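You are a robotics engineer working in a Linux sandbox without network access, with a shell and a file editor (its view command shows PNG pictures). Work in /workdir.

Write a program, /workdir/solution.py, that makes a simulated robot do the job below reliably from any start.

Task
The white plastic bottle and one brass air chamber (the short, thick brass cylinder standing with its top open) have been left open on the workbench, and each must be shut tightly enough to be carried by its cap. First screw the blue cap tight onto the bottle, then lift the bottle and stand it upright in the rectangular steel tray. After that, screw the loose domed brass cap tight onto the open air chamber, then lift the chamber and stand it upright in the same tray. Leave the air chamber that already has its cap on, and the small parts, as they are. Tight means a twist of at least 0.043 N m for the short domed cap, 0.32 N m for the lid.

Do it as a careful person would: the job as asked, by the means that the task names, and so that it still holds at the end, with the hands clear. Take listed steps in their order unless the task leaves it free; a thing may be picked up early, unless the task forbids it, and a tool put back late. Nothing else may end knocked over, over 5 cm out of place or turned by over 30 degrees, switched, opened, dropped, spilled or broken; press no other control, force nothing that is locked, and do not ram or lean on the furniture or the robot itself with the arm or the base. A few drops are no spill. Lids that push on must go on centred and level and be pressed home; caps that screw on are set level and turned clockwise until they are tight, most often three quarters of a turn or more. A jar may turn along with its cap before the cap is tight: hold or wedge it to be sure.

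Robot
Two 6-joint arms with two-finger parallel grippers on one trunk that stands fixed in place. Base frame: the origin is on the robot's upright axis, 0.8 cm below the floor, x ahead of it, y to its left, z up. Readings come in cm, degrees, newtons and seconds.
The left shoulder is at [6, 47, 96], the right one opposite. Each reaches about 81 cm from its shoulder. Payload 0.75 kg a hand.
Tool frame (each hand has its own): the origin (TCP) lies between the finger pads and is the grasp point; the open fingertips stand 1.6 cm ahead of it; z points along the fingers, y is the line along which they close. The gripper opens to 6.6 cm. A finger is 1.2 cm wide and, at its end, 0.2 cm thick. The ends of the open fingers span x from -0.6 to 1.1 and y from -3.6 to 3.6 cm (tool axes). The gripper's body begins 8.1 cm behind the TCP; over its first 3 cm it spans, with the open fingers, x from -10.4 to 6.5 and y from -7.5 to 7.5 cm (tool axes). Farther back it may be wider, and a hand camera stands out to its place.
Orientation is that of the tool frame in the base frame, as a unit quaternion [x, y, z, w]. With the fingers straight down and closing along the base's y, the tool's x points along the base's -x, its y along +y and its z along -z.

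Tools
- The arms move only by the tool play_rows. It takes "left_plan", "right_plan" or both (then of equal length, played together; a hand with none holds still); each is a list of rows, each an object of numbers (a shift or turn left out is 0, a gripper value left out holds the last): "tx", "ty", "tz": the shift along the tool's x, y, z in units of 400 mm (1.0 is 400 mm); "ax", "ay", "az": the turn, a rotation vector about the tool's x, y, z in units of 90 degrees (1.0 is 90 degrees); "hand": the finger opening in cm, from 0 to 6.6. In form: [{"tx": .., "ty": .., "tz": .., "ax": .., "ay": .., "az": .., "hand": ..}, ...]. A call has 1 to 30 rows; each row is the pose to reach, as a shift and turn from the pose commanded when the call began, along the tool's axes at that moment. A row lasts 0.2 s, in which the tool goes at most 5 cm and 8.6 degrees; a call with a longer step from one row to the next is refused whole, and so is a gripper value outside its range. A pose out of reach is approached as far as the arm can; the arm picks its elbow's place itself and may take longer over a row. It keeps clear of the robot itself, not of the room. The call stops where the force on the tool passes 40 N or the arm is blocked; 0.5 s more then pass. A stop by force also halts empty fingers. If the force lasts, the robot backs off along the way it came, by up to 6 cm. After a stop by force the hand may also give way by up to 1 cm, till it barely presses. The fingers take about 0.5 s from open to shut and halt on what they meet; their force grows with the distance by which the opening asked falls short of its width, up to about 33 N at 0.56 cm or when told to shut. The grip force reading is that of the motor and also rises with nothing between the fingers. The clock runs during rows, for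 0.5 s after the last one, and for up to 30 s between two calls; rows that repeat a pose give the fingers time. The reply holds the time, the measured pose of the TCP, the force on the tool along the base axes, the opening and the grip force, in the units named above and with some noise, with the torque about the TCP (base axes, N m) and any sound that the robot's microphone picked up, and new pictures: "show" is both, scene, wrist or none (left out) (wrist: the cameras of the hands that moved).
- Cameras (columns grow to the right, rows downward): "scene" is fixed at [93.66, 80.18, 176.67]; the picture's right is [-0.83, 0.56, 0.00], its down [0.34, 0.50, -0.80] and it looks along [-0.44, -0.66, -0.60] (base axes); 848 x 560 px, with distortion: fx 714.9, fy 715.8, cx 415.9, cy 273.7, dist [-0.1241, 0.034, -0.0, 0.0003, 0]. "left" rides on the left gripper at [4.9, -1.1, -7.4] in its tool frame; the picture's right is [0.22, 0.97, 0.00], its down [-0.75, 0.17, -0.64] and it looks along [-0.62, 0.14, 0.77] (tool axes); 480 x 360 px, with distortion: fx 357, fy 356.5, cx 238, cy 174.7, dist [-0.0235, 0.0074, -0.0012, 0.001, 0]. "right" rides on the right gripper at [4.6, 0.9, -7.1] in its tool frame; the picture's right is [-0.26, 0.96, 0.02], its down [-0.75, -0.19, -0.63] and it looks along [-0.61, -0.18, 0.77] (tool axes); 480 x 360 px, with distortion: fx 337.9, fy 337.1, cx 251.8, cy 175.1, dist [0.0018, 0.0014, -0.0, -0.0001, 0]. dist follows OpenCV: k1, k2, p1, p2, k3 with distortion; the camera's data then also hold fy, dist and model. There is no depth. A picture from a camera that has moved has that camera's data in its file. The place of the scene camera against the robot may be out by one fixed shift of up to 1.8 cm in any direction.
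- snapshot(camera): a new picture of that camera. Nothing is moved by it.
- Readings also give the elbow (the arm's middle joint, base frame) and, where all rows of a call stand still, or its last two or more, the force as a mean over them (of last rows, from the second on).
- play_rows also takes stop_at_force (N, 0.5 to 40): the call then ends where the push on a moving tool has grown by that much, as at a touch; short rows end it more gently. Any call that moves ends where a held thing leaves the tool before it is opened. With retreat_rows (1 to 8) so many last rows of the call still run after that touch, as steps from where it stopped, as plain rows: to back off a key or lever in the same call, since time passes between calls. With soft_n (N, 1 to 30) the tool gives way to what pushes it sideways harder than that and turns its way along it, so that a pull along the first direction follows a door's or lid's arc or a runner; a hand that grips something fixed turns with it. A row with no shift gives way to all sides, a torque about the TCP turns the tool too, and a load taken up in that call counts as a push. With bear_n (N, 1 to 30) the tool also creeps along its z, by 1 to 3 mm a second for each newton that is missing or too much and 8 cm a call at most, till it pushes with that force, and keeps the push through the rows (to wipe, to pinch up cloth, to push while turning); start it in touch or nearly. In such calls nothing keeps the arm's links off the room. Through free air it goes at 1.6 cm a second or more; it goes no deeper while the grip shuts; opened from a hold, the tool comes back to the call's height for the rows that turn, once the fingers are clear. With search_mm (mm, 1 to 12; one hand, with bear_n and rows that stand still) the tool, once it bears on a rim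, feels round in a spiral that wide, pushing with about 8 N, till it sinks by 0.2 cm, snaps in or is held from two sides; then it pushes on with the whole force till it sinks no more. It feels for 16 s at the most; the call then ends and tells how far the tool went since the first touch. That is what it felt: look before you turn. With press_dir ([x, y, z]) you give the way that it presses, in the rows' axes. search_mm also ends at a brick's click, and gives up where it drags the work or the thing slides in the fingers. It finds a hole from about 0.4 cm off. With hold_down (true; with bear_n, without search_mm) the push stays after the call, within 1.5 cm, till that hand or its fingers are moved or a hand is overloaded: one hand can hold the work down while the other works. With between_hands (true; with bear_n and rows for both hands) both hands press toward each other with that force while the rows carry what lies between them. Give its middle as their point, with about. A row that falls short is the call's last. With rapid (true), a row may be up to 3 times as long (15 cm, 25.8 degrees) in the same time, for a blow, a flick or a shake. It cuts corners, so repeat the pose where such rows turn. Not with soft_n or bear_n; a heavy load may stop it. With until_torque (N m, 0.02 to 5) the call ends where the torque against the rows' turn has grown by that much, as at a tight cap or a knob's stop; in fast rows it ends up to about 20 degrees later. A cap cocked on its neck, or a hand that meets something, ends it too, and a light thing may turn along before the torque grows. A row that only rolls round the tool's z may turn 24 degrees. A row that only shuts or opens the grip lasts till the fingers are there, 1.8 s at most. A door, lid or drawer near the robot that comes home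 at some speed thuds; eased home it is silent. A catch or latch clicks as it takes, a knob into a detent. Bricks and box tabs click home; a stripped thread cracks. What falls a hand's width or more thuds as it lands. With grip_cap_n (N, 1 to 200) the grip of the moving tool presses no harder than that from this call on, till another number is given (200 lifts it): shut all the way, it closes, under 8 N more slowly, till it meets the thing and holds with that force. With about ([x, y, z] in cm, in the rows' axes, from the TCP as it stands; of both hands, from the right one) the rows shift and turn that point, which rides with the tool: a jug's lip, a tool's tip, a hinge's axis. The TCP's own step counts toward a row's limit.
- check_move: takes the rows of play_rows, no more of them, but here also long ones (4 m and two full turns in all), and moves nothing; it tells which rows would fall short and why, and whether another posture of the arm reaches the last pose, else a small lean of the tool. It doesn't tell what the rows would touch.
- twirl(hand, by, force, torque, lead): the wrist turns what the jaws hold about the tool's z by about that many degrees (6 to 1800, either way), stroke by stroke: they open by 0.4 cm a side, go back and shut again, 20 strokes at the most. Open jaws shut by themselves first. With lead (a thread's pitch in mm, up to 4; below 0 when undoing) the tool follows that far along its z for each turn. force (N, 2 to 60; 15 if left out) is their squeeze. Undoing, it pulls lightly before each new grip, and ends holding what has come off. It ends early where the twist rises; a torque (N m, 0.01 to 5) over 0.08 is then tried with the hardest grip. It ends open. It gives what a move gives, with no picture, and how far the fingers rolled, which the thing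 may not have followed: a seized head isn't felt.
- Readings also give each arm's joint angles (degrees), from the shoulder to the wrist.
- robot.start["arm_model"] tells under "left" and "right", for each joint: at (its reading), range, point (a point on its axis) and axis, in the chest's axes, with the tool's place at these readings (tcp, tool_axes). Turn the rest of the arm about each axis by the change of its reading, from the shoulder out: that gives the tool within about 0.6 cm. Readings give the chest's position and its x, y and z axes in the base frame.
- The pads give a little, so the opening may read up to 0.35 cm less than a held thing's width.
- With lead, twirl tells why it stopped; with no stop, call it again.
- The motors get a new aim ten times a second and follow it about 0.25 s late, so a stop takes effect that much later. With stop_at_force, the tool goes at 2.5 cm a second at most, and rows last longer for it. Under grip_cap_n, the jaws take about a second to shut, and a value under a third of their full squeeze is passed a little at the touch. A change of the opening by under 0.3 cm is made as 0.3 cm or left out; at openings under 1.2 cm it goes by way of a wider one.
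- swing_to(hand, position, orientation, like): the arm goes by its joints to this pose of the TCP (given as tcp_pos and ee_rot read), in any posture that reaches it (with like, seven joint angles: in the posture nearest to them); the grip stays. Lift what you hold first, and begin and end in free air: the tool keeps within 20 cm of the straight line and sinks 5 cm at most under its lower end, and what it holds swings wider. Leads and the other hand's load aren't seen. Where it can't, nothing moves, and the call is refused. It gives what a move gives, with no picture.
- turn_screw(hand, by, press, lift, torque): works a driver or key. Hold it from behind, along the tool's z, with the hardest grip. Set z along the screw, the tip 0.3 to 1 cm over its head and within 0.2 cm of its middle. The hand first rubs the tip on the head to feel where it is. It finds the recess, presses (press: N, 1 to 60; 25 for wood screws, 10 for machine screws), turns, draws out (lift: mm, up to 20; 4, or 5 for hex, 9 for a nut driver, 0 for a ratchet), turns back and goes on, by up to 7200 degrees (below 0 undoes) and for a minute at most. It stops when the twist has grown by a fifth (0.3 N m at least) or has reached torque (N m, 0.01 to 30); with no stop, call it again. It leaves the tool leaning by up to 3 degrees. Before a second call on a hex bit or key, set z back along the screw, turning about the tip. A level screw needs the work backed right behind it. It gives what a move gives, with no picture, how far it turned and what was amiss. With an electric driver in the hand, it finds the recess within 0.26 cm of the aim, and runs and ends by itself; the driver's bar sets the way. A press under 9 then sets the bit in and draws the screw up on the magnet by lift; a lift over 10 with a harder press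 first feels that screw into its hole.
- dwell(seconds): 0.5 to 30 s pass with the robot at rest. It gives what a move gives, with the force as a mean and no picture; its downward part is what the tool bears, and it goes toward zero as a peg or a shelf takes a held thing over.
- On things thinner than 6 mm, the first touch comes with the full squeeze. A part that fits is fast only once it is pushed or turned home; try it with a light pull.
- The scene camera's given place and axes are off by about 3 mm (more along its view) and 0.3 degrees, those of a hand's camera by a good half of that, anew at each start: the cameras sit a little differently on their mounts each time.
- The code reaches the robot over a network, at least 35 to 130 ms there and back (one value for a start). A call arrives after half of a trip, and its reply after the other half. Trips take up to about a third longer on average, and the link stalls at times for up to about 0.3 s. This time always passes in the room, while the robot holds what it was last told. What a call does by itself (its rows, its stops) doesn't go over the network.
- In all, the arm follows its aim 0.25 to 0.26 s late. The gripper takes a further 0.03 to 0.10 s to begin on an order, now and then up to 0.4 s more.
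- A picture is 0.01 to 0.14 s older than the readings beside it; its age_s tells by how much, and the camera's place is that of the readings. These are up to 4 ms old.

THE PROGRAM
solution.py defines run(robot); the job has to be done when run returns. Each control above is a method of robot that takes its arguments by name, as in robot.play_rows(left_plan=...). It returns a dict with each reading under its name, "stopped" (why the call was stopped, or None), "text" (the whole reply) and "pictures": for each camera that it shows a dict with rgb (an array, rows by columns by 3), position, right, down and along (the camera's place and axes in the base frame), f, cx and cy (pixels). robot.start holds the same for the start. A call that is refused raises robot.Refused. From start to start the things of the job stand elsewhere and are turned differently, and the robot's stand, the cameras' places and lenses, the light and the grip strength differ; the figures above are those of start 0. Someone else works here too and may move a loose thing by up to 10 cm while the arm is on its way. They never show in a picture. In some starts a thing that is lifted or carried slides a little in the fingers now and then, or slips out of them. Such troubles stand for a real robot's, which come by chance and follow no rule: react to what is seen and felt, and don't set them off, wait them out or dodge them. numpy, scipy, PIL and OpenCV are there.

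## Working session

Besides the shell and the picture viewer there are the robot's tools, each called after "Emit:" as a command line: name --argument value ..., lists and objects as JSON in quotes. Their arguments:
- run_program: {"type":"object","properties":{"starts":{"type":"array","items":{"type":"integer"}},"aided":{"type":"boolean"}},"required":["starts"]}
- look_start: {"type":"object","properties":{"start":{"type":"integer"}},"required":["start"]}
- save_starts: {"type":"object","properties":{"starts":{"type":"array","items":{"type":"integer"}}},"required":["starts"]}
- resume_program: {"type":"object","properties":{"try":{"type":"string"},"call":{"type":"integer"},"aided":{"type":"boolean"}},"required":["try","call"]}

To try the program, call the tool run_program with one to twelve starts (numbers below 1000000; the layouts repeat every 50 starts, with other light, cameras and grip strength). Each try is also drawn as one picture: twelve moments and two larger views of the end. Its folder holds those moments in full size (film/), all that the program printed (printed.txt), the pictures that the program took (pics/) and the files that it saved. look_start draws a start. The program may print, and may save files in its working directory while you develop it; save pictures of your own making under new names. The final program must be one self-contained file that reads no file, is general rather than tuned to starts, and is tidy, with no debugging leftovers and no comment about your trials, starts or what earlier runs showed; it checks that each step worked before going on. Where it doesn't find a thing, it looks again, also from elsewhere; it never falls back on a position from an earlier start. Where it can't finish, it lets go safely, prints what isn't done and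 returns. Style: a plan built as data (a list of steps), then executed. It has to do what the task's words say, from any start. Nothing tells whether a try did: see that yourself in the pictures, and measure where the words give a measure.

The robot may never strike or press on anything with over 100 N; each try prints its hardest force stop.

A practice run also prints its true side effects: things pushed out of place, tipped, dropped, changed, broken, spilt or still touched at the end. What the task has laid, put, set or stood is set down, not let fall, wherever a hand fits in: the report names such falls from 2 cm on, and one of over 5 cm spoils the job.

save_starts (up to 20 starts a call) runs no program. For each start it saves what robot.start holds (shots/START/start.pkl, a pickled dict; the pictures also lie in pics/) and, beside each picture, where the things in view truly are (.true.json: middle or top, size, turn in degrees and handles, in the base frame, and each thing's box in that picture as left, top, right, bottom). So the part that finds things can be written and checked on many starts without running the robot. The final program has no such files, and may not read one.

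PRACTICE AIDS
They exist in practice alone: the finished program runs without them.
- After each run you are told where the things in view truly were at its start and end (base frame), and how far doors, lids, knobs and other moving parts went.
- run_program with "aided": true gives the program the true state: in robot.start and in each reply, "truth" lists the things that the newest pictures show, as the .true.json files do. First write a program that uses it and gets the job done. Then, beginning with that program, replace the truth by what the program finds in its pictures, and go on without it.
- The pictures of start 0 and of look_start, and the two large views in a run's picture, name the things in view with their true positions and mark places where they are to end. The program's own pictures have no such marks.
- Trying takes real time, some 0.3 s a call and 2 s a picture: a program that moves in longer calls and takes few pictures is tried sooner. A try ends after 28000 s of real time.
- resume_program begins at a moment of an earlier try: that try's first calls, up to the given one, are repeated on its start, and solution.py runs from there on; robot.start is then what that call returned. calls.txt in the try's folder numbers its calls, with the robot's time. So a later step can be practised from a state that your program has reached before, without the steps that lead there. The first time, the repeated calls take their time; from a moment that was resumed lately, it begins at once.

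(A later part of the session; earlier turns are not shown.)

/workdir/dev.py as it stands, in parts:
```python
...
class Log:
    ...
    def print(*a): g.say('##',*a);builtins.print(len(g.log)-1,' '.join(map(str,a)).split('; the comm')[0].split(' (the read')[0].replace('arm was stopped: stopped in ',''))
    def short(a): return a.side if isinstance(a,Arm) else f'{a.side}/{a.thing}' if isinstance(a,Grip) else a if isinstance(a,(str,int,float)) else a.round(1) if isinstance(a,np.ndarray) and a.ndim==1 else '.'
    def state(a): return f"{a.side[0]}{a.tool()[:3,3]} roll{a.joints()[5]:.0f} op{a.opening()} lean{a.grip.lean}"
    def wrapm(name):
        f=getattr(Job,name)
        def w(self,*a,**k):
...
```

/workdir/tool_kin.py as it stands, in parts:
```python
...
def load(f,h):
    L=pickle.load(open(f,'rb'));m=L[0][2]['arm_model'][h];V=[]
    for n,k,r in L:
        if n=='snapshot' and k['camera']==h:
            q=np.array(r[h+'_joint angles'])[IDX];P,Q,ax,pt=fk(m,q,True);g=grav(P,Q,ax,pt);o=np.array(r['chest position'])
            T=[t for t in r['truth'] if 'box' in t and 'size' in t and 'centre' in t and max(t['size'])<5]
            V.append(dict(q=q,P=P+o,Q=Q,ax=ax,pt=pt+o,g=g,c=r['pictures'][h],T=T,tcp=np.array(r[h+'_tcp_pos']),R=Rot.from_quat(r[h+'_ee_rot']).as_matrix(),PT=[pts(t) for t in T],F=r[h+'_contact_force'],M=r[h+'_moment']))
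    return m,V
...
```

Emit:
run_program --starts '[2,4,21,24,25,27]' --aided true

```text
start 2: the program ran to its end; ended at 500 s after 293 calls; force stops 0; side effects: none; picture: runs/026_start2/film.png
truly, at the start (base frame, cm): bottle of cleaning concentrate middle [35.5, 10.5, 95.9], turned 108.0 degrees; parts tray top [35.9, -5.9, 87.9], turned -72.0 degrees; air chamber middle [47.2, 23.4, 89.6], turned -84.0 degrees; short domed cap middle [39.1, 34.8, 89.5], turned -87.0 degrees; lid middle [36.9, 19.7, 88.3], turned -87.0 degrees; hand pump middle [61.4, -42.1, 99.8], slid to -0.0 (shut 0.0, open 4.0); clamp ram middle [61.8, -32.0, 104.5], slid to 0.0 (shut 0.0, open 3.2); threaded pipe nipple middle [53.7, 20.4, 88.1], turned -73.0 degrees; lid of the wax tin middle [56.9, -51.3, 89.5], turned -87.0 degrees; threaded pipe nipple middle [54.3, 19.2, 88.1], turned -74.0 degrees; threaded pipe nipple middle [54.9, 18.1, 88.1], turned -74.0 degrees; clamp lever middle [63.7, -29.7, 108.5], turned to 0.0 degrees (shut 0.0, open 90.0); tin of wax middle [56.9, -51.3, 88.6], turned -87.0 degrees; threaded pipe nipple middle [55.3, 16.7, 88.1], turned -77.0 degrees; threaded pipe nipple middle [57.7, 22.3, 88.1], turned -69.0 degrees; threaded pipe nipple middle [55.5, 15.4, 88.1], turned -78.0 degrees
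truly, at the end (base frame, cm): bottle of cleaning concentrate middle [35.6, -3.0, 96.3], turned 101.0 degrees; parts tray top [35.9, -5.9, 87.9], turned -72.0 degrees; air chamber middle [40.2, -9.8, 90.0], turned 94.0 degrees; hand pump middle [61.4, -42.1, 99.8], slid to -0.0 (shut 0.0, open 4.0); clamp ram middle [61.8, -32.0, 104.5], slid to 0.0 (shut 0.0, open 3.2); lid middle [35.6, -3.0, 104.2], turned 140.0 degrees; short domed cap middle [40.2, -9.8, 93.6], turned -129.0 degrees; clamp lever middle [63.7, -29.7, 108.5], turned to 0.0 degrees (shut 0.0, open 90.0); wire basket middle [54.0, 58.7, 92.1], turned -87.0 degrees; lid of the wax tin middle [56.9, -51.3, 89.5], turned -87.0 degrees; sealing pad middle [61.8, -32.0, 97.8], slid to -0.0 (shut 0.0, open 1.3)
truly, parts that move: hand pump slides from 0 (shut) to 40 (open) mm: -0 at the start, -0 to -0 on the way, -0 at the end; clamp ram slides from 0 (shut) to 32 (open) mm: 0 at the start, 0 to 0 on the way, 0 at the end; clamp lever turns from 0 (shut) to 90 (open) degrees: 0 at the start, 0 to 0 on the way, 0 at the end; vent button slides from 0 (shut) to 4 (open) mm: -0 at the start, -0 to -0 on the way, -0 at the end; gauge needle turns from 0 (shut) to 275 (open) degrees: -0 at the start, -0 to -0 on the way, -0 at the end; sealing pad slides from 0 (shut) to 13 (open) mm: -0 at the start, -0 to -0 on the way, -0 at the end; brass wire wheel turns from 0 (shut) to 360 (open) degrees: 0 at the start, 0 to 0 on the way, 0 at the end
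124 capped bottle: tight at 0.56 N m
249 capped air chamber: tight at 0.18 N m

start 4: the program ran to its end; ended at 508 s after 305 calls; force stops 0; side effects: none; picture: runs/026_start4/film.png
truly, at the start (base frame, cm): bottle of cleaning concentrate middle [44.5, -0.5, 97.1], turned -125.0 degrees; parts tray top [38.4, -19.9, 89.1], turned 38.0 degrees; air chamber middle [42.0, 14.9, 90.8], turned 69.0 degrees; lid middle [36.8, 7.0, 89.5], turned -85.0 degrees; short domed cap middle [38.4, 22.2, 90.7], turned -85.0 degrees; steel parts tray middle [38.4, -19.9, 89.8], turned 38.0 degrees; threaded pipe nipple middle [53.5, 8.3, 89.3], turned -71.0 degrees; threaded pipe nipple middle [54.1, 7.1, 89.3], turned -72.0 degrees; threaded pipe nipple middle [54.8, 6.0, 89.3], turned -72.0 degrees; threaded pipe nipple middle [55.2, 4.7, 89.3], turned -75.0 degrees; threaded pipe nipple middle [55.4, 3.3, 89.3], turned -76.0 degrees; threaded pipe nipple middle [56.7, -0.3, 89.3], turned -74.0 degrees; threaded pipe nipple middle [56.4, 0.9, 89.3], turned -75.0 degrees; threaded pipe nipple middle [56.1, 2.2, 89.3], turned -74.0 degrees; threaded pipe nipple middle [57.5, 10.3, 89.3], turned -67.0 degrees; knurled ring nut middle [58.4, -8.0, 89.1], turned -49.0 degrees
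truly, at the end (base frame, cm): bottle of cleaning concentrate middle [41.0, -17.4, 97.5], turned -153.0 degrees; parts tray top [38.4, -19.9, 89.1], turned 38.0 degrees; air chamber middle [35.8, -24.4, 91.2], turned -130.0 degrees; short domed cap middle [35.8, -24.4, 94.8], turned -136.0 degrees; lid middle [41.0, -17.4, 105.4], turned 174.0 degrees; steel parts tray middle [38.4, -19.9, 89.8], turned 38.0 degrees; wire basket middle [52.5, 46.6, 93.3], turned -85.0 degrees; parts scale middle [32.9, 71.9, 89.6], turned -85.0 degrees; clamp ram middle [63.5, -43.8, 105.7], slid to 0.0 (shut 0.0, open 3.2); clamp lever middle [65.3, -41.4, 109.7], turned to 0.0 degrees (shut 0.0, open 90.0)
truly, parts that move: clamp ram slides from 0 (shut) to 32 (open) mm: 0 at the start, 0 to 0 on the way, 0 at the end; clamp lever turns from 0 (shut) to 90 (open) degrees: 0 at the start, 0 to 0 on the way, 0 at the end; sealing pad slides from 0 (shut) to 13 (open) mm: -0 at the start, -0 to -0 on the way, -0 at the end; hand pump slides from 0 (shut) to 40 (open) mm: -0 at the start, -0 to -0 on the way, -0 at the end; vent button slides from 0 (shut) to 4 (open) mm: -0 at the start, -0 to -0 on the way, -0 at the end
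141 capped bottle: tight at 0.63 N m
258 capped air chamber: tight at 0.22 N m

start 21: the program ran to its end; ended at 511 s after 297 calls; force stops 0; side effects: none; picture: runs/026_start21/film.png
truly, at the start (base frame, cm): bottle of cleaning concentrate middle [45.2, 0.1, 95.8], turned -62.0 degrees; parts tray top [36.7, -15.1, 87.8], turned -158.0 degrees; air chamber middle [48.4, 24.2, 89.5], turned -107.0 degrees; lid middle [36.7, 15.8, 88.2], turned -86.0 degrees; short domed cap middle [38.7, 31.0, 89.3], turned -86.0 degrees; steel parts tray middle [36.7, -15.1, 88.5], turned -158.0 degrees; threaded pipe nipple middle [53.4, 16.7, 88.0], turned -73.0 degrees; threaded pipe nipple middle [54.0, 15.5, 88.0], turned -73.0 degrees; threaded pipe nipple middle [54.7, 14.4, 88.0], turned -73.0 degrees; threaded pipe nipple middle [55.1, 13.0, 88.0], turned -77.0 degrees; threaded pipe nipple middle [55.2, 11.7, 88.0], turned -77.0 degrees; threaded pipe nipple middle [57.5, 18.6, 88.0], turned -69.0 degrees; threaded pipe nipple middle [55.9, 10.6, 88.0], turned -76.0 degrees; threaded pipe nipple middle [56.2, 9.3, 88.0], turned -76.0 degrees; threaded pipe nipple middle [58.4, 17.3, 88.0], turned -77.0 degrees; threaded pipe nipple middle [56.5, 8.0, 88.0], turned -76.0 degrees
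truly, at the end (base frame, cm): bottle of cleaning concentrate middle [39.8, -13.3, 96.2], turned -71.0 degrees; parts tray top [36.7, -15.1, 87.8], turned -158.0 degrees; air chamber middle [33.2, -18.6, 89.9], turned 58.0 degrees; short domed cap middle [33.2, -18.6, 93.5], turned -133.0 degrees; lid middle [39.8, -13.3, 104.1], turned 121.0 degrees; steel parts tray middle [36.7, -15.1, 88.5], turned -158.0 degrees; clamp ram middle [62.1, -35.6, 104.4], slid to 0.0 (shut 0.0, open 3.2); wire basket middle [53.4, 55.0, 92.0], turned -86.0 degrees; hand pump middle [61.7, -45.7, 99.7], slid to -0.0 (shut 0.0, open 4.0); clamp lever middle [63.9, -33.3, 108.4], turned to 0.0 degrees (shut 0.0, open 90.0); sealing pad middle [62.1, -35.6, 97.7], slid to -0.0 (shut 0.0, open 1.3)
truly, parts that move: clamp ram slides from 0 (shut) to 32 (open) mm: 0 at the start, 0 to 0 on the way, 0 at the end; hand pump slides from 0 (shut) to 40 (open) mm: -0 at the start, -0 to -0 on the way, -0 at the end; clamp lever turns from 0 (shut) to 90 (open) degrees: 0 at the start, 0 to 0 on the way, 0 at the end; sealing pad slides from 0 (shut) to 13 (open) mm: -0 at the start, -0 to -0 on the way, -0 at the end; cleaner timer turns from 0 (shut) to 270 (open) degrees: 0 at the start, 0 to 0 on the way, 0 at the end; vent button slides from 0 (shut) to 4 (open) mm: -0 at the start, -0 to -0 on the way, -0 at the end; gauge needle turns from 0 (shut) to 275 (open) degrees: -0 at the start, -0 to -0 on the way, -0 at the end
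124 capped bottle: tight at 0.56 N m
252 capped air chamber: tight at 0.18 N m

start 24: the program ran to its end; ended at 506 s after 293 calls; force stops 0; side effects: none; picture: runs/026_start24/film.png
truly, at the start (base frame, cm): bottle of cleaning concentrate middle [38.7, 11.6, 95.8], turned -83.0 degrees; parts tray top [45.2, -15.2, 87.8], turned 45.0 degrees; air chamber middle [40.9, 28.1, 89.5], turned 163.0 degrees; lid middle [37.0, 18.2, 88.2], turned -87.0 degrees; short domed cap middle [39.3, 33.4, 89.3], turned -87.0 degrees; hand pump middle [61.2, -43.6, 99.7], slid to -0.0 (shut 0.0, open 4.0); threaded pipe nipple middle [53.8, 18.8, 88.0], turned -74.0 degrees; clamp ram middle [61.7, -33.6, 104.4], slid to 0.0 (shut 0.0, open 3.2); threaded pipe nipple middle [54.4, 17.7, 88.0], turned -74.0 degrees; threaded pipe nipple middle [55.0, 16.5, 88.0], turned -74.0 degrees; threaded pipe nipple middle [55.4, 15.2, 88.0], turned -78.0 degrees; threaded pipe nipple middle [55.5, 13.9, 88.0], turned -78.0 degrees; lid of the wax tin middle [56.6, -52.9, 89.3], turned -87.0 degrees; clamp lever middle [63.6, -31.2, 108.4], turned to 0.0 degrees (shut 0.0, open 90.0); threaded pipe nipple middle [56.2, 12.7, 88.0], turned -76.0 degrees; tin of wax middle [56.6, -52.9, 88.5], turned -87.0 degrees
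truly, at the end (base frame, cm): bottle of cleaning concentrate middle [48.2, -13.4, 96.2], turned -111.0 degrees; parts tray top [45.2, -15.2, 87.8], turned 45.0 degrees; air chamber middle [40.6, -17.0, 89.9], turned -54.0 degrees; short domed cap middle [40.6, -17.0, 93.5], turned -131.0 degrees; lid middle [48.2, -13.4, 104.1], turned 114.0 degrees; clamp ram middle [61.7, -33.6, 104.4], slid to 0.0 (shut 0.0, open 3.2); hand pump middle [61.2, -43.6, 99.7], slid to -0.0 (shut 0.0, open 4.0); clamp lever middle [63.6, -31.2, 108.4], turned to 0.0 degrees (shut 0.0, open 90.0); sealing pad middle [61.7, -33.6, 97.7], slid to -0.0 (shut 0.0, open 1.3); wire basket middle [54.3, 57.2, 92.0], turned -87.0 degrees; lid of the wax tin middle [56.6, -52.9, 89.3], turned -87.0 degrees; parts scale tare button middle [27.4, 77.3, 89.3], slid to -0.0 (shut 0.0, open 0.2); steel parts tray middle [45.2, -15.2, 88.5], turned 45.0 degrees
truly, parts that move: hand pump slides from 0 (shut) to 40 (open) mm: -0 at the start, -0 to -0 on the way, -0 at the end; clamp ram slides from 0 (shut) to 32 (open) mm: 0 at the start, 0 to 0 on the way, 0 at the end; clamp lever turns from 0 (shut) to 90 (open) degrees: 0 at the start, 0 to 0 on the way, 0 at the end; sealing pad slides from 0 (shut) to 13 (open) mm: -0 at the start, -0 to -0 on the way, -0 at the end; vent button slides from 0 (shut) to 4 (open) mm: -0 at the start, -0 to -0 on the way, -0 at the end; gauge needle turns from 0 (shut) to 275 (open) degrees: -0 at the start, -0 to -0 on the way, -0 at the end; parts scale tare button slides from 0 (shut) to 2 (open) mm: -0 at the start, -0 to -0 on the way, -0 at the end; cleaner timer turns from 0 (shut) to 270 (open) degrees: 0 at the start, 0 to 0 on the way, 0 at the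 end
130 capped bottle: tight at 0.55 N m
246 capped air chamber: tight at 0.23 N m

start 25: the program ran to its end; ended at 529 s after 311 calls; force stops 0; side effects: none; picture: runs/026_start25/film.png
truly, at the start (base frame, cm): bottle of cleaning concentrate middle [46.3, -2.2, 96.6], turned -145.0 degrees; parts tray top [48.2, -26.5, 88.6], turned -164.0 degrees; air chamber middle [48.7, 17.5, 90.3], turned 173.0 degrees; lid middle [40.4, 14.7, 89.0], turned -95.0 degrees; short domed cap middle [44.6, 29.4, 90.2], turned -95.0 degrees; steel parts tray middle [48.2, -26.5, 89.3], turned -164.0 degrees; threaded pipe nipple middle [57.1, 13.0, 88.8], turned -82.0 degrees; threaded pipe nipple middle [57.5, 11.8, 88.8], turned -82.0 degrees; threaded pipe nipple middle [57.9, 10.5, 88.8], turned -82.0 degrees; threaded pipe nipple middle [58.1, 9.1, 88.8], turned -86.0 degrees; threaded pipe nipple middle [58.1, 7.8, 88.8], turned -86.0 degrees; threaded pipe nipple middle [58.6, 6.6, 88.8], turned -84.0 degrees; threaded pipe nipple middle [58.6, 5.3, 88.8], turned -85.0 degrees; threaded pipe nipple middle [61.3, 14.3, 88.8], turned -78.0 degrees; threaded pipe nipple middle [58.7, 4.0, 88.8], turned -84.0 degrees; knurled ring nut middle [58.3, -3.4, 88.6], turned -141.0 degrees
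truly, at the end (base frame, cm): bottle of cleaning concentrate middle [51.3, -25.9, 97.0], turned -169.0 degrees; parts tray top [48.2, -26.5, 88.6], turned -164.0 degrees; air chamber middle [43.9, -25.9, 90.7], turned -75.0 degrees; short domed cap middle [43.9, -25.9, 94.3], turned 156.0 degrees; lid middle [51.3, -25.9, 105.0], turned 121.0 degrees; clamp ram middle [57.6, -40.0, 105.2], slid to 0.0 (shut 0.0, open 3.2); hand pump middle [55.8, -49.9, 100.5], slid to -0.0 (shut 0.0, open 4.0); clamp lever middle [59.8, -38.0, 109.2], turned to 0.0 degrees (shut 0.0, open 90.0); sealing pad middle [57.6, -40.0, 98.5], slid to -0.0 (shut 0.0, open 1.3); steel parts tray middle [48.2, -26.5, 89.3], turned -164.0 degrees; lid of the wax tin middle [50.0, -58.4, 90.2], turned -95.0 degrees; vent button middle [55.2, -45.3, 91.4], slid to -0.0 (shut 0.0, open 0.4); tin of wax middle [50.0, -58.4, 89.3], turned -95.0 degrees
truly, parts that move: clamp lever turns from 0 (shut) to 90 (open) degrees: 0 at the start, 0 to 0 on the way, 0 at the end; clamp ram slides from 0 (shut) to 32 (open) mm: 0 at the start, 0 to 0 on the way, 0 at the end; hand pump slides from 0 (shut) to 40 (open) mm: -0 at the start, -0 to -0 on the way, -0 at the end; sealing pad slides from 0 (shut) to 13 (open) mm: -0 at the start, -0 to -0 on the way, -0 at the end; vent button slides from 0 (shut) to 4 (open) mm: -0 at the start, -0 to -0 on the way, -0 at the end; gauge needle turns from 0 (shut) to 275 (open) degrees: -0 at the start, -0 to -0 on the way, -0 at the end
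129 capped bottle: tight at 0.54 N m
267 capped air chamber: tight at 0.17 N m

start 27: the program ran to its end; ended at 644 s after 373 calls; force stops 0; side effects: none; picture: runs/026_start27/film.png
truly, at the start (base frame, cm): bottle of cleaning concentrate middle [46.9, 4.9, 95.8], turned 41.0 degrees; parts tray top [40.9, -18.7, 87.8], turned -95.0 degrees; air chamber middle [54.7, 23.3, 89.5], turned 83.0 degrees; lid middle [41.3, 17.3, 88.2], turned -91.0 degrees; short domed cap middle [44.5, 32.3, 89.4], turned -91.0 degrees; hand pump middle [61.3, -46.0, 99.8], slid to -0.0 (shut 0.0, open 4.0); clamp ram middle [62.5, -36.0, 104.4], slid to 0.0 (shut 0.0, open 3.2); clamp lever middle [64.5, -33.8, 108.5], turned to 0.0 degrees (shut 0.0, open 90.0); lid of the wax tin middle [56.2, -54.9, 89.4], turned -91.0 degrees; tin of wax middle [56.2, -54.9, 88.5], turned -91.0 degrees; sealing pad middle [62.5, -36.0, 97.7], slid to -0.0 (shut 0.0, open 1.3); threaded pipe nipple middle [58.1, 16.8, 88.1], turned -77.0 degrees; threaded pipe nipple middle [58.6, 15.6, 88.1], turned -78.0 degrees; vent button middle [60.4, -41.5, 90.7], slid to -0.0 (shut 0.0, open 0.4); threaded pipe nipple middle [59.1, 14.5, 88.1], turned -78.0 degrees; threaded pipe nipple middle [59.4, 13.1, 88.1], turned -82.0 degrees
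truly, at the end (base frame, cm): bottle of cleaning concentrate middle [42.1, -15.7, 96.2], turned 27.0 degrees; air chamber middle [38.7, -22.9, 89.9], turned -164.0 degrees; short domed cap middle [38.7, -22.9, 93.5], turned 169.0 degrees; lid middle [42.1, -15.7, 104.2], turned 97.0 degrees; steel parts tray middle [40.9, -18.6, 88.5], turned -95.0 degrees; clamp ram middle [62.5, -36.0, 104.4], slid to 0.0 (shut 0.0, open 3.2); hand pump middle [61.3, -46.0, 99.8], slid to -0.0 (shut 0.0, open 4.0); clamp lever middle [64.5, -33.8, 108.5], turned to 0.0 degrees (shut 0.0, open 90.0); sealing pad middle [62.5, -36.0, 97.7], slid to -0.0 (shut 0.0, open 1.3); lid of the wax tin middle [56.2, -54.9, 89.4], turned -91.0 degrees
truly, parts that move: hand pump slides from 0 (shut) to 40 (open) mm: -0 at the start, -0 to -0 on the way, -0 at the end; clamp ram slides from 0 (shut) to 32 (open) mm: 0 at the start, 0 to 0 on the way, 0 at the end; clamp lever turns from 0 (shut) to 90 (open) degrees: 0 at the start, 0 to 0 on the way, 0 at the end; sealing pad slides from 0 (shut) to 13 (open) mm: -0 at the start, -0 to -0 on the way, -0 at the end; vent button slides from 0 (shut) to 4 (open) mm: -0 at the start, -0 to -0 on the way, -0 at the end; gauge needle turns from 0 (shut) to 275 (open) degrees: -0 at the start, -0 to -0 on the way, -0 at the end; brass wire wheel turns from 0 (shut) to 360 (open) degrees: 0 at the start, 0 to 0 on the way, 0 at the end
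67 the bottle came to rest 3.3 cm off its height
193 capped bottle: tight at 0.52 N m
323 capped air chamber: tight at 0.17 N m
```

```bash
cd /workdir; cat tr.sh; ./tr.sh 026_start27 52 75; cat t_calls.py; python t_calls.py 026_start27 60 72 right bottle
```

```text
#!/bin/bash
# tr.sh run a b : trace lines without the survey's candidates
awk -v a=$2 -v b=$3 '$1>=a && $1<=b' runs/$1/trace.txt | awk '!/ find / || /=>/' | sed 's/ 180 \[.*=>/ =>/; s/  */ /g' | cut -c1-200
52 find bottle 0 [46.8 4.6] 0.90 672 [39.8 40.1] 0.31 -16 => [46.8 4.6] 0 | true [46.9, 4.9, 95.8] 0
52 find tray 0 [ 40.7 -19. ] 0.69 535 [ 62.2 -39.1] 0.43 -15 => [ 40.7 -19. ] 0 | true [40.9, -18.7, 88.5] 0
52 find air chamber 0 [54.8 23. ] 0.78 223 [ 53.8 -52.8] 0.28 -27 => [54.8 23. ] 0 | true [54.7, 23.3, 89.5] 0
52 find blue cap 0 [41.3 17.1] 0.93 194 [44.9 31.9] 0.35 -13 => [41.3 17.1] 0 | true [41.3, 17.3, 88.2] 0
52 find domed cap 0 [44.7 32.1] 0.64 51 [41.1 17.2] 0.40 6 => [44.7 32.1] 0 | true [44.5, 32.3, 89.4] 0
52 survey -> t60
55 see bottle 0.82 [46.69 4.35 87.18] moved [-0.12 -0.22 -0.16] tilt 0.4 | true [46.9, 4.9, 95.8] 41.0 0
59 see bottle 0.80 [46.65 4.36 87.21] moved [-0.03 0.01 0.03] tilt 0.8 | true [46.9, 4.9, 95.8] 41.0 0
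62 take right/bottle -> r[46.69 4.52 97.46] roll3 op6.0 lean85 t97
64 lift right -> r[46.75 4.49 99.19] roll3 op6.0 lean85 t99
65 carry_over right [47. 2.5 87.3] -> r[47.07 2.57 99.86] roll5 op6.0 lean85 t100
67 ## the bottle came to rest 3.3 cm off its height
70 let_go right -> t111
72 leave -> t116
import sys,pickle,numpy as np
from offl import *
run,a,b=sys.argv[1],int(sys.argv[2]),int(sys.argv[3]);sides=sys.argv[4] if len(sys.argv)>4 else 'l'
L=pickle.load(open(f'runs/{run}/log.pkl','rb'));S=pickle.load(open(f'runs/{run}/state.pkl','rb'))
link=Link(Fake(L[0][2]));arms={h:Arm(link,h) for h in('left','right')}
for x,v in zip(arms.values(),S[3]): x.offsets,x.sag,x.mount_error,x.mount=v
print('level %.2f'%S[1])
for i,(n,k,r) in enumerate(L[:b+1]):
    link.readings.update(r)
    if i<a: continue
    o={q:v for q,v in k.items() if q in('bear_n','until_torque','camera','stop_at_force','search_mm')};p=[(q[0],len(v)) for q,v in k.items() if q.endswith('plan')]
    print(i,n[:4],*[f'{h}{c}' for h,c in p],*o.values(),*([] if n=='snapshot' else [f"{x.tool()[:3,3]} z{x.tool()[:2,2]*57.3} r{x.joints()[5]:.0f} op{x.opening()} F{x.reading('contact_force').round()} M{x.reading('moment')}" for x in arms.values() if x.side[0] in sides]),*[(t['name'][:7],t['centre'],t['yaw'],t['tilt']) for t in r.get('truth') or [] if t['name'] in NM and len(sys.argv)>5 and t['name'][:3] in sys.argv[5]])
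level 87.30
60 play r6 [46.81  4.41 97.47] z[35.65 44.57] r3 op6.61 F[-11. -15.   2.] M[ 0.31 -0.18 -0.06] ('bottle ', [46.9, 4.9, 95.8], 41.0, 0)
61 play r1 [46.74  4.47 97.45] z[35.37 44.79] r3 op6.61 F[ -8. -10.   3.] M[-0.23  0.25 -0.11] ('bottle ', [46.9, 4.9, 95.8], 41.0, 0)
62 play r2 [46.69  4.52 97.46] z[35.35 44.81] r3 op6.0 F[-11. -16.   4.] M[-0.08 -0.02  0.09] ('bottle ', [46.9, 4.8, 95.9], 41.0, 0)
63 play r5 [46.67  4.5  98.26] z[35.3  44.72] r3 op6.0 F[ -1.  -2. -14.] M[ 0.27 -0.22  0.  ] ('bottle ', [46.9, 4.8, 96.6], 41.0, 1)
64 play r1 [46.75  4.49 99.19] z[35.48 44.68] r3 op6.0 F[  1.  -2. -11.] M[-0.35  0.15  0.06] ('bottle ', [47.0, 4.8, 97.6], 41.0, 0)
65 play r2 [47.07  2.57 99.86] z[36.28 44.09] r5 op6.0 F[14. 17. -9.] M[-0.34  0.23  0.08] ('bottle ', [47.3, 2.9, 98.2], 40.0, 1)
66 play r6 [ 47.17   2.56 100.97] z[36.66 44.03] r4 op4.47 F[-0.  0. 12.] M[ 0.13 -0.11 -0.12] ('bottle ', [47.8, 3.3, 95.8], 36.0, 0)
67 play r5 3 [ 47.16   2.55 101.01] z[36.63 44.03] r4 op4.44 F[-1. -1.  8.] M[-0.03  0.03 -0.08] ('bottle ', [47.7, 3.3, 95.9], 36.0, 0)
68 play r2 [47.14  2.54 99.92] z[36.51 44.07] r4 op6.61 F[1. 4. 4.] M[ 0.28 -0.13 -0.05] ('bottle ', [47.7, 3.3, 95.8], 36.0, 0)
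69 play r12 [ 47.36   2.38 104.33] z[36.99 43.69] r3 op6.61 F[-2. -2. -9.] M[ 0.25 -0.2  -0.02] ('bottle ', [47.7, 3.3, 95.8], 36.0, 0)
70 play r9 [ 43.41  -2.01 105.56] z[36.68 43.98] r3 op6.61 F[12. 14. -4.] M[-0.29  0.23  0.02] ('bottle ', [47.7, 3.3, 95.8], 36.0, 0)
71 play r4 [ 43.32  -2.1  114.26] z[36.62 44.03] r3 op6.61 F[  0.  -0. -11.] M[ 0.28 -0.13 -0.04] ('bottle ', [47.7, 3.3, 95.8], 36.0, 0)
72 swin [ 21.66 -42.1  115.72] z[1.3  0.55] r21 op6.61 F[ 8.  4. 10.] M[ 0.17 -0.25  0.02] ('bottle ', [47.7, 3.3, 95.8], 36.0, 0)
```

Emit:
run_program --starts '[28,29,30,31,32,33]' --aided true

```text
start 28: the program ran to its end; ended at 564 s after 337 calls; force stops 0; side effects: none; picture: runs/027_start28/film.png
truly, at the start (base frame, cm): bottle of cleaning concentrate middle [42.2, 1.0, 96.2], turned -127.0 degrees; parts tray top [36.8, -32.0, 88.2], turned -87.0 degrees; air chamber middle [50.9, 11.2, 89.9], turned 153.0 degrees; lid middle [42.3, 9.6, 88.6], turned -96.0 degrees; short domed cap middle [46.9, 24.2, 89.8], turned -96.0 degrees; steel parts tray middle [36.8, -32.0, 88.9], turned -87.0 degrees; threaded pipe nipple middle [59.0, 7.6, 88.4], turned -83.0 degrees; knurled ring nut middle [57.8, -9.5, 88.2], turned -138.0 degrees; threaded pipe nipple middle [59.3, 6.3, 88.4], turned -83.0 degrees; threaded pipe nipple middle [59.8, 5.1, 88.4], turned -83.0 degrees; threaded pipe nipple middle [60.0, 3.7, 88.4], turned -87.0 degrees; threaded pipe nipple middle [59.9, 2.4, 88.4], turned -87.0 degrees; threaded pipe nipple middle [60.4, 1.2, 88.4], turned -86.0 degrees; threaded pipe nipple middle [60.4, -0.2, 88.4], turned -86.0 degrees; threaded pipe nipple middle [60.5, -1.4, 88.4], turned -86.0 degrees; knurled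 ring nut middle [61.2, -6.8, 88.2], turned -128.0 degrees
truly, at the end (base frame, cm): bottle of cleaning concentrate middle [37.2, -28.6, 96.6], turned -155.0 degrees; air chamber middle [35.1, -36.6, 90.3], turned -58.0 degrees; lid middle [37.2, -28.6, 104.6], turned 93.0 degrees; short domed cap middle [35.1, -36.6, 93.9], turned -170.0 degrees; steel parts tray middle [36.8, -32.0, 88.9], turned -87.0 degrees; clamp ram middle [58.5, -45.4, 104.8], slid to 0.0 (shut 0.0, open 3.2); clamp lever middle [60.7, -43.4, 108.8], turned to 0.0 degrees (shut 0.0, open 90.0); hand pump middle [56.4, -55.3, 100.1], slid to -0.0 (shut 0.0, open 4.0); sealing pad middle [58.5, -45.4, 98.1], slid to -0.0 (shut 0.0, open 1.3); vent button middle [55.9, -50.7, 91.0], slid to -0.0 (shut 0.0, open 0.4); lid of the wax tin middle [50.5, -63.7, 89.8], turned -96.0 degrees; tin of wax middle [50.5, -63.7, 88.9], turned -96.0 degrees
truly, parts that move: clamp ram slides from 0 (shut) to 32 (open) mm: 0 at the start, 0 to 0 on the way, 0 at the end; clamp lever turns from 0 (shut) to 90 (open) degrees: 0 at the start, 0 to 0 on the way, 0 at the end; hand pump slides from 0 (shut) to 40 (open) mm: -0 at the start, -0 to -0 on the way, -0 at the end; sealing pad slides from 0 (shut) to 13 (open) mm: -0 at the start, -0 to -0 on the way, -0 at the end; vent button slides from 0 (shut) to 4 (open) mm: -0 at the start, -0 to -0 on the way, -0 at the end; gauge needle turns from 0 (shut) to 275 (open) degrees: -0 at the start, -0 to -0 on the way, -0 at the end
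138 capped bottle: tight at 0.64 N m
289 capped air chamber: tight at 0.19 N m

start 29: the program ran to its end; ended at 597 s after 354 calls; force stops 0; side effects: none; picture: runs/027_start29/film.png
truly, at the start (base frame, cm): bottle of cleaning concentrate middle [32.7, -0.3, 96.8], turned 150.0 degrees; parts tray top [41.0, -23.4, 88.8], turned 36.0 degrees; air chamber middle [51.1, 23.2, 90.5], turned 20.0 degrees; lid middle [38.8, 12.2, 89.2], turned -89.0 degrees; short domed cap middle [41.6, 27.3, 90.4], turned -89.0 degrees; clamp ram middle [61.7, -40.4, 105.4], slid to 0.0 (shut 0.0, open 3.2); hand pump middle [60.9, -50.4, 100.7], slid to -0.0 (shut 0.0, open 4.0); clamp lever middle [63.7, -38.1, 109.4], turned to 0.0 degrees (shut 0.0, open 90.0); sealing pad middle [61.7, -40.4, 98.7], slid to -0.0 (shut 0.0, open 1.3); steel parts tray middle [41.0, -23.4, 89.5], turned 36.0 degrees; lid of the wax tin middle [56.0, -59.5, 90.4], turned -89.0 degrees; vent button middle [59.8, -45.9, 91.6], slid to -0.0 (shut 0.0, open 0.4); tin of wax middle [56.0, -59.5, 89.5], turned -89.0 degrees; threaded pipe nipple middle [55.6, 12.3, 89.0], turned -76.0 degrees; threaded pipe nipple middle [56.1, 11.1, 89.0], turned -76.0 degrees; threaded pipe nipple middle [56.7, 9.9, 89.0], turned -76.0 degrees
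truly, at the end (base frame, cm): bottle of cleaning concentrate middle [44.4, -22.7, 97.2], turned 117.0 degrees; parts tray top [41.0, -23.4, 88.8], turned 36.0 degrees; air chamber middle [36.4, -24.8, 90.9], turned -174.0 degrees; short domed cap middle [36.4, -24.8, 94.5], turned -143.0 degrees; lid middle [44.4, -22.7, 105.2], turned -122.0 degrees; steel parts tray middle [41.0, -23.4, 89.5], turned 36.0 degrees; clamp ram middle [61.7, -40.4, 105.4], slid to 0.0 (shut 0.0, open 3.2); clamp lever middle [63.7, -38.1, 109.4], turned to 0.0 degrees (shut 0.0, open 90.0); hand pump middle [60.9, -50.4, 100.7], slid to -0.0 (shut 0.0, open 4.0); sealing pad middle [61.7, -40.4, 98.7], slid to -0.0 (shut 0.0, open 1.3)
truly, parts that move: clamp ram slides from 0 (shut) to 32 (open) mm: 0 at the start, 0 to 0 on the way, 0 at the end; hand pump slides from 0 (shut) to 40 (open) mm: -0 at the start, -0 to -0 on the way, -0 at the end; clamp lever turns from 0 (shut) to 90 (open) degrees: 0 at the start, 0 to 0 on the way, 0 at the end; sealing pad slides from 0 (shut) to 13 (open) mm: -0 at the start, -0 to -0 on the way, -0 at the end; vent button slides from 0 (shut) to 4 (open) mm: -0 at the start, -0 to -0 on the way, -0 at the end; gauge needle turns from 0 (shut) to 275 (open) degrees: -0 at the start, -0 to -0 on the way, -0 at the end; cleaner timer turns from 0 (shut) to 270 (open) degrees: 0 at the start, 0 to 0 on the way, 0 at the end
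132 capped bottle: tight at 0.55 N m
167 the air chamber is not seen where it should be
308 capped air chamber: tight at 0.18 N m

start 30: the program ran to its end; ended at 581 s after 350 calls; force stops 0; side effects: none; picture: runs/027_start30/film.png
truly, at the start (base frame, cm): bottle of cleaning concentrate middle [26.2, 9.9, 95.7], turned 91.0 degrees; parts tray top [47.6, -17.0, 87.7], turned -21.0 degrees; air chamber middle [39.7, 23.9, 89.4], turned -33.0 degrees; short domed cap middle [36.3, 31.0, 89.3], turned -89.0 degrees; hand pump middle [55.7, -46.7, 99.6], slid to -0.0 (shut 0.0, open 4.0); clamp ram middle [56.5, -36.7, 104.3], slid to 0.0 (shut 0.0, open 3.2); lid middle [33.6, 15.9, 88.1], turned -89.0 degrees; clamp lever middle [58.5, -34.4, 108.3], turned to 0.0 degrees (shut 0.0, open 90.0); sealing pad middle [56.5, -36.7, 97.6], slid to -0.0 (shut 0.0, open 1.3); lid of the wax tin middle [50.8, -55.8, 89.3], turned -89.0 degrees; vent button middle [54.6, -42.2, 90.5], slid to -0.0 (shut 0.0, open 0.4); tin of wax middle [50.8, -55.8, 88.4], turned -89.0 degrees; gauge needle middle [62.4, -44.4, 97.6], turned to -0.0 degrees (shut 0.0, open 275.0); threaded pipe nipple middle [50.4, 16.0, 87.9], turned -76.0 degrees; threaded pipe nipple middle [50.9, 14.8, 87.9], turned -76.0 degrees; threaded pipe nipple middle [51.5, 13.6, 87.9], turned -76.0 degrees
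truly, at the end (base frame, cm): bottle of cleaning concentrate middle [51.1, -17.7, 96.1], turned 52.0 degrees; parts tray top [47.6, -17.0, 87.7], turned -21.0 degrees; air chamber middle [43.2, -16.9, 89.8], turned 97.0 degrees; clamp ram middle [56.5, -36.7, 104.3], slid to 0.0 (shut 0.0, open 3.2); hand pump middle [55.7, -46.7, 99.6], slid to -0.0 (shut 0.0, open 4.0); clamp lever middle [58.5, -34.4, 108.3], turned to 0.0 degrees (shut 0.0, open 90.0); short domed cap middle [43.2, -16.9, 93.4], turned 127.0 degrees; sealing pad middle [56.5, -36.7, 97.6], slid to -0.0 (shut 0.0, open 1.3); lid middle [51.1, -17.7, 104.1], turned 99.0 degrees; vent button middle [54.6, -42.2, 90.5], slid to -0.0 (shut 0.0, open 0.4); lid of the wax tin middle [50.8, -55.8, 89.3], turned -89.0 degrees; wire basket middle [52.2, 54.3, 92.0], turned -89.0 degrees; tin of wax middle [50.8, -55.8, 88.4], turned -89.0 degrees; parts scale tare button middle [26.0, 75.3, 89.2], slid to -0.0 (shut 0.0, open 0.2); gauge needle middle [62.4, -44.4, 97.6], turned to -0.0 degrees (shut 0.0, open 275.0)
truly, parts that move: hand pump slides from 0 (shut) to 40 (open) mm: -0 at the start, -0 to -0 on the way, -0 at the end; clamp ram slides from 0 (shut) to 32 (open) mm: 0 at the start, 0 to 0 on the way, 0 at the end; clamp lever turns from 0 (shut) to 90 (open) degrees: 0 at the start, 0 to 0 on the way, 0 at the end; sealing pad slides from 0 (shut) to 13 (open) mm: -0 at the start, -0 to -0 on the way, -0 at the end; vent button slides from 0 (shut) to 4 (open) mm: -0 at the start, -0 to -0 on the way, -0 at the end; gauge needle turns from 0 (shut) to 275 (open) degrees: -0 at the start, -0 to -0 on the way, -0 at the end; brass wire wheel turns from 0 (shut) to 360 (open) degrees: 0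 at the start, 0 to 0 on the way, 0 at the end; parts scale tare button slides from 0 (shut) to 2 (open) mm: -0 at the start, -0 to -0 on the way, -0 at the end
124 capped bottle: tight at 0.50 N m
159 the air chamber is not seen where it should be
301 capped air chamber: tight at 0.23 N m

start 31: the program ran to its end; ended at 647 s after 380 calls; force stops 0; side effects: none; picture: runs/027_start31/film.png
truly, at the start (base frame, cm): bottle of cleaning concentrate middle [39.8, 5.1, 95.5], turned -84.0 degrees; parts tray top [43.8, -13.2, 87.5], turned 161.0 degrees; air chamber middle [44.6, 16.5, 89.2], turned -111.0 degrees; lid middle [37.8, 12.8, 87.9], turned -89.0 degrees; short domed cap middle [40.7, 27.9, 89.0], turned -89.0 degrees; steel parts tray middle [43.8, -13.2, 88.2], turned 161.0 degrees; threaded pipe nipple middle [54.6, 12.8, 87.7], turned -76.0 degrees; threaded pipe nipple middle [55.1, 11.6, 87.7], turned -76.0 degrees; threaded pipe nipple middle [55.7, 10.4, 87.7], turned -76.0 degrees; threaded pipe nipple middle [56.1, 9.0, 87.7], turned -80.0 degrees; threaded pipe nipple middle [56.1, 7.7, 87.7], turned -80.0 degrees; threaded pipe nipple middle [58.8, 14.5, 87.7], turned -72.0 degrees; threaded pipe nipple middle [56.7, 6.5, 87.7], turned -79.0 degrees; threaded pipe nipple middle [59.6, 13.1, 87.7], turned -80.0 degrees; threaded pipe nipple middle [56.9, 5.2, 87.7], turned -80.0 degrees; threaded pipe nipple middle [57.2, 4.0, 87.7], turned -79.0 degrees
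truly, at the end (base frame, cm): bottle of cleaning concentrate middle [47.1, -13.9, 95.9], turned -102.0 degrees; parts tray top [43.8, -13.2, 87.5], turned 161.0 degrees; air chamber middle [39.4, -13.0, 89.6], turned 69.0 degrees; lid middle [47.1, -13.9, 103.8], turned 114.0 degrees; clamp ram middle [60.3, -40.0, 104.1], slid to 0.0 (shut 0.0, open 3.2); short domed cap middle [39.4, -13.0, 93.1], turned -129.0 degrees; parts scale tare button middle [30.7, 72.3, 89.0], slid to -0.0 (shut 0.0, open 0.2); clamp lever middle [62.3, -37.7, 108.1], turned to 0.0 degrees (shut 0.0, open 90.0); hand pump middle [59.4, -50.0, 99.4], slid to -0.0 (shut 0.0, open 4.0); sealing pad middle [60.3, -40.0, 97.4], slid to -0.0 (shut 0.0, open 1.3); wire basket middle [56.7, 51.0, 91.7], turned -89.0 degrees; vent button middle [58.3, -45.5, 90.3], slid to -0.0 (shut 0.0, open 0.4)
truly, parts that move: parts scale tare button slides from 0 (shut) to 2 (open) mm: -0 at the start, -0 to -0 on the way, -0 at the end; clamp ram slides from 0 (shut) to 32 (open) mm: 0 at the start, 0 to 0 on the way, 0 at the end; clamp lever turns from 0 (shut) to 90 (open) degrees: 0 at the start, 0 to 0 on the way, 0 at the end; vent button slides from 0 (shut) to 4 (open) mm: -0 at the start, -0 to -0 on the way, -0 at the end; cleaner timer turns from 0 (shut) to 270 (open) degrees: 0 at the start, 0 to 0 on the way, 0 at the end; sealing pad slides from 0 (shut) to 13 (open) mm: -0 at the start, -0 to -0 on the way, -0 at the end; hand pump slides from 0 (shut) to 40 (open) mm: -0 at the start, -0 to -0 on the way, -0 at the end
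131 capped bottle: tight at 0.56 N m
167 the air chamber is not seen where it should be
330 capped air chamber: tight at 0.24 N m

start 32: the program ran to its end; ended at 510 s after 297 calls; force stops 0; side effects: none; picture: runs/027_start32/film.png
truly, at the start (base frame, cm): bottle of cleaning concentrate middle [37.5, 3.6, 97.0], turned -176.0 degrees; parts tray top [34.6, -18.3, 89.0], turned 44.0 degrees; air chamber middle [47.0, 23.9, 90.7], turned -45.0 degrees; steel parts tray middle [34.6, -18.3, 89.7], turned 44.0 degrees; lid middle [41.2, 15.7, 89.4], turned -94.0 degrees; short domed cap middle [45.3, 30.4, 90.6], turned -94.0 degrees; threaded pipe nipple middle [57.9, 14.2, 89.2], turned -81.0 degrees; threaded pipe nipple middle [58.3, 13.0, 89.2], turned -81.0 degrees; threaded pipe nipple middle [58.8, 11.8, 89.2], turned -81.0 degrees; knurled ring nut middle [59.5, -2.0, 89.0], turned -92.0 degrees; threaded pipe nipple middle [59.0, 10.4, 89.2], turned -85.0 degrees; threaded pipe nipple middle [59.0, 9.1, 89.2], turned -85.0 degrees; threaded pipe nipple middle [59.5, 7.8, 89.2], turned -84.0 degrees; threaded pipe nipple middle [59.6, 6.5, 89.2], turned -84.0 degrees; threaded pipe nipple middle [59.7, 5.2, 89.2], turned -84.0 degrees; threaded pipe nipple middle [60.4, 4.0, 89.2], turned -84.0 degrees
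truly, at the end (base frame, cm): bottle of cleaning concentrate middle [37.0, -15.9, 97.4], turned 165.0 degrees; parts tray top [34.6, -18.3, 89.0], turned 44.0 degrees; air chamber middle [32.8, -22.9, 91.1], turned 119.0 degrees; short domed cap middle [32.8, -22.9, 94.7], turned -120.0 degrees; lid middle [37.0, -15.9, 105.3], turned 124.0 degrees; steel parts tray middle [34.6, -18.3, 89.7], turned 44.0 degrees; clamp ram middle [59.2, -38.8, 105.6], slid to 0.0 (shut 0.0, open 3.2); hand pump middle [57.5, -48.7, 100.9], slid to -0.0 (shut 0.0, open 4.0); clamp lever middle [61.4, -36.7, 109.6], turned to 0.0 degrees (shut 0.0, open 90.0); sealing pad middle [59.2, -38.8, 98.9], slid to -0.0 (shut 0.0, open 1.3); lid of the wax tin middle [51.8, -57.3, 90.5], turned -94.0 degrees; vent button middle [56.8, -44.1, 91.8], slid to -0.0 (shut 0.0, open 0.4); tin of wax middle [51.8, -57.3, 89.7], turned -94.0 degrees
truly, parts that move: clamp lever turns from 0 (shut) to 90 (open) degrees: 0 at the start, 0 to 0 on the way, 0 at the end; clamp ram slides from 0 (shut) to 32 (open) mm: 0 at the start, 0 to 0 on the way, 0 at the end; hand pump slides from 0 (shut) to 40 (open) mm: -0 at the start, -0 to -0 on the way, -0 at the end; sealing pad slides from 0 (shut) to 13 (open) mm: -0 at the start, -0 to -0 on the way, -0 at the end; vent button slides from 0 (shut) to 4 (open) mm: -0 at the start, -0 to -0 on the way, -0 at the end; gauge needle turns from 0 (shut) to 275 (open) degrees: -0 at the start, -0 to -0 on the way, -0 at the end
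127 capped bottle: tight at 0.58 N m
250 capped air chamber: tight at 0.18 N m

start 33: the program ran to its end; ended at 536 s after 332 calls; force stops 0; side effects: none; picture: runs/027_start33/film.png
truly, at the start (base frame, cm): bottle of cleaning concentrate middle [34.1, 5.3, 95.7], turned -21.0 degrees; parts tray top [46.8, -26.2, 87.7], turned 63.0 degrees; air chamber middle [51.6, 6.9, 89.4], turned -28.0 degrees; lid middle [42.5, 4.6, 88.1], turned -96.0 degrees; short domed cap middle [47.0, 19.2, 89.3], turned -96.0 degrees; steel parts tray middle [46.8, -26.2, 88.4], turned 63.0 degrees; threaded pipe nipple middle [59.2, 2.7, 88.0], turned -82.0 degrees; threaded pipe nipple middle [59.6, 1.5, 88.0], turned -82.0 degrees; threaded pipe nipple middle [60.8, -6.3, 88.0], turned -85.0 degrees; threaded pipe nipple middle [60.1, 0.3, 88.0], turned -82.0 degrees; threaded pipe nipple middle [60.7, -5.0, 88.0], turned -86.0 degrees; threaded pipe nipple middle [60.2, -2.4, 88.0], turned -86.0 degrees; threaded pipe nipple middle [60.7, -3.7, 88.0], turned -85.0 degrees; threaded pipe nipple middle [61.4, -7.5, 88.0], turned -85.0 degrees; threaded pipe nipple middle [60.3, -1.1, 88.0], turned -86.0 degrees
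truly, at the end (base frame, cm): bottle of cleaning concentrate middle [49.1, -23.9, 96.1], turned -57.0 degrees; parts tray top [46.8, -26.2, 87.7], turned 63.0 degrees; air chamber middle [43.3, -29.1, 89.8], turned 94.0 degrees; short domed cap middle [43.3, -29.1, 93.4], turned -158.0 degrees; lid middle [49.1, -23.9, 104.1], turned 56.0 degrees; clamp ram middle [59.3, -50.3, 104.3], slid to 0.0 (shut 0.0, open 3.2); steel parts tray middle [46.8, -26.2, 88.4], turned 63.0 degrees; clamp lever middle [61.5, -48.2, 108.4], turned to 0.0 degrees (shut 0.0, open 90.0); sealing pad middle [59.3, -50.3, 97.6], slid to -0.0 (shut 0.0, open 1.3); hand pump middle [57.4, -60.1, 99.7], slid to -0.0 (shut 0.0, open 4.0); vent button middle [56.8, -55.6, 90.6], slid to -0.0 (shut 0.0, open 0.4)
truly, parts that move: clamp ram slides from 0 (shut) to 32 (open) mm: 0 at the start, 0 to 0 on the way, 0 at the end; clamp lever turns from 0 (shut) to 90 (open) degrees: 0 at the start, 0 to 0 on the way, 0 at the end; sealing pad slides from 0 (shut) to 13 (open) mm: -0 at the start, -0 to -0 on the way, -0 at the end; hand pump slides from 0 (shut) to 40 (open) mm: -0 at the start, -0 to -0 on the way, -0 at the end; parts scale tare button slides from 0 (shut) to 2 (open) mm: -0 at the start, -0 to -0 on the way, -0 at the end; cleaner timer turns from 0 (shut) to 270 (open) degrees: 0 at the start, 0 to 0 on the way, 0 at the end; vent button slides from 0 (shut) to 4 (open) mm: -0 at the start, -0 to -0 on the way, -0 at the end
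139 capped bottle: tight at 0.52 N m
282 capped air chamber: tight at 0.17 N m
```

```bash
cd /workdir; cat > t_mv.py <<'E'
import sys,pickle,numpy as np
for run in sys.argv[2:]:
    L=pickle.load(open(f'runs/{run}/log.pkl','rb'));last=None;out=[]
    for i,(n,k,r) in enumerate(L):
        for t in r.get('truth') or []:
            if t['name']==sys.argv[1]:
                c=np.array(t['centre'])
                if last is None or np.linalg.norm(c-last)>1.5: out.append(f"{i}:{t['centre']}");last=c
    print(run,*out[:6])
E
python t_mv.py 'air chamber' 027_start29 027_start30 027_start31; for s in 29 30 31; do ./tr.sh 027_start$s 152 225 | grep -E "chamber|domed" | head -8; echo; done
```

```text
027_start29 0:[51.1, 23.2, 90.5] 166:[48.8, 21.8, 90.5] 167:[46.8, 20.6, 90.5] 168:[45.4, 19.8, 90.5] 268:[46.6, 18.8, 90.5] 287:[47.4, 17.9, 91.6]
027_start30 0:[39.7, 23.9, 89.4] 99:[37.4, 25.5, 89.4] 100:[35.7, 26.7, 89.4] 101:[32.2, 29.2, 89.4] 268:[33.5, 28.4, 89.5] 280:[34.2, 28.1, 91.1]
027_start31 0:[44.6, 16.5, 89.2] 164:[49.4, 12.8, 89.2] 228:[49.4, 12.8, 90.9] 230:[47.1, 15.7, 91.2] 232:[47.2, 15.7, 89.5] 286:[48.2, 14.6, 89.2]
167 see air chamber 0.19 [51.89 22.79 87.88] moved [ 0.47 -0.59 -0.24] tilt 0.2 | true [46.8, 20.6, 90.5] 20.0 0
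167 ## the air chamber is not seen where it should be
220 find air chamber => [45.7 20. ] 0 | true [45.4, 19.8, 90.5] 0
220 find domed cap => [41.8 27.5] 0 | true [41.6, 27.3, 90.4] 0
224 see air chamber 0.86 [45.51 20.06 88.32] moved [-0.15 0.04 0.16] tilt 1.4 | true [45.4, 19.8, 90.5] 20.0 0

159 see air chamber 0.11 [39.34 23.5 86.95] moved [-0.31 -0.44 -0.31] tilt 0.4 | true [32.2, 29.2, 89.4] -35.0 0
159 ## the air chamber is not seen where it should be
211 find air chamber => [32.2 29.3] 0 | true [32.2, 29.2, 89.4] 0
211 find domed cap => [36.3 31.1] 0 | true [36.3, 31.0, 89.3] 0
215 see air chamber 0.83 [32.32 29.25 87.45] moved [ 0.12 -0.02 0.16] tilt 1.4 | true [32.2, 29.2, 89.4] -35.0 0
218 see domed cap 0.76 [36.32 30.95 87.45] moved [ 0.02 -0.11 0.3 ] tilt 0.2 | true [36.3, 31.0, 89.3] -89.0 0
220 see domed cap 0.78 [36.3 30.92 87.45] moved [-0.01 -0.03 0.01] tilt 0.5 | true [36.3, 31.0, 89.3] -89.0 0

167 see air chamber 0.06 [44.37 16.66 87.14] moved [ 0.01 0.01 -0.02] tilt 0.3 | true [49.4, 12.8, 89.2] -110.0 0
167 ## the air chamber is not seen where it should be
219 find air chamber => [49.2 13. ] 0 | true [49.4, 12.8, 89.2] 0
219 find domed cap => [40.5 28. ] 0 | true [40.7, 27.9, 89.0] 0
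222 see air chamber 0.85 [49.29 13.03 87.3 ] moved [0.08 0.04 0.15] tilt 1.4 | true [49.4, 12.8, 89.2] -110.0 0
224 see air chamber 0.79 [49.36 13.09 87.25] moved [ 0.07 0.06 -0.05] tilt 1.8 | true [49.4, 12.8, 89.2] -110.0 0
```

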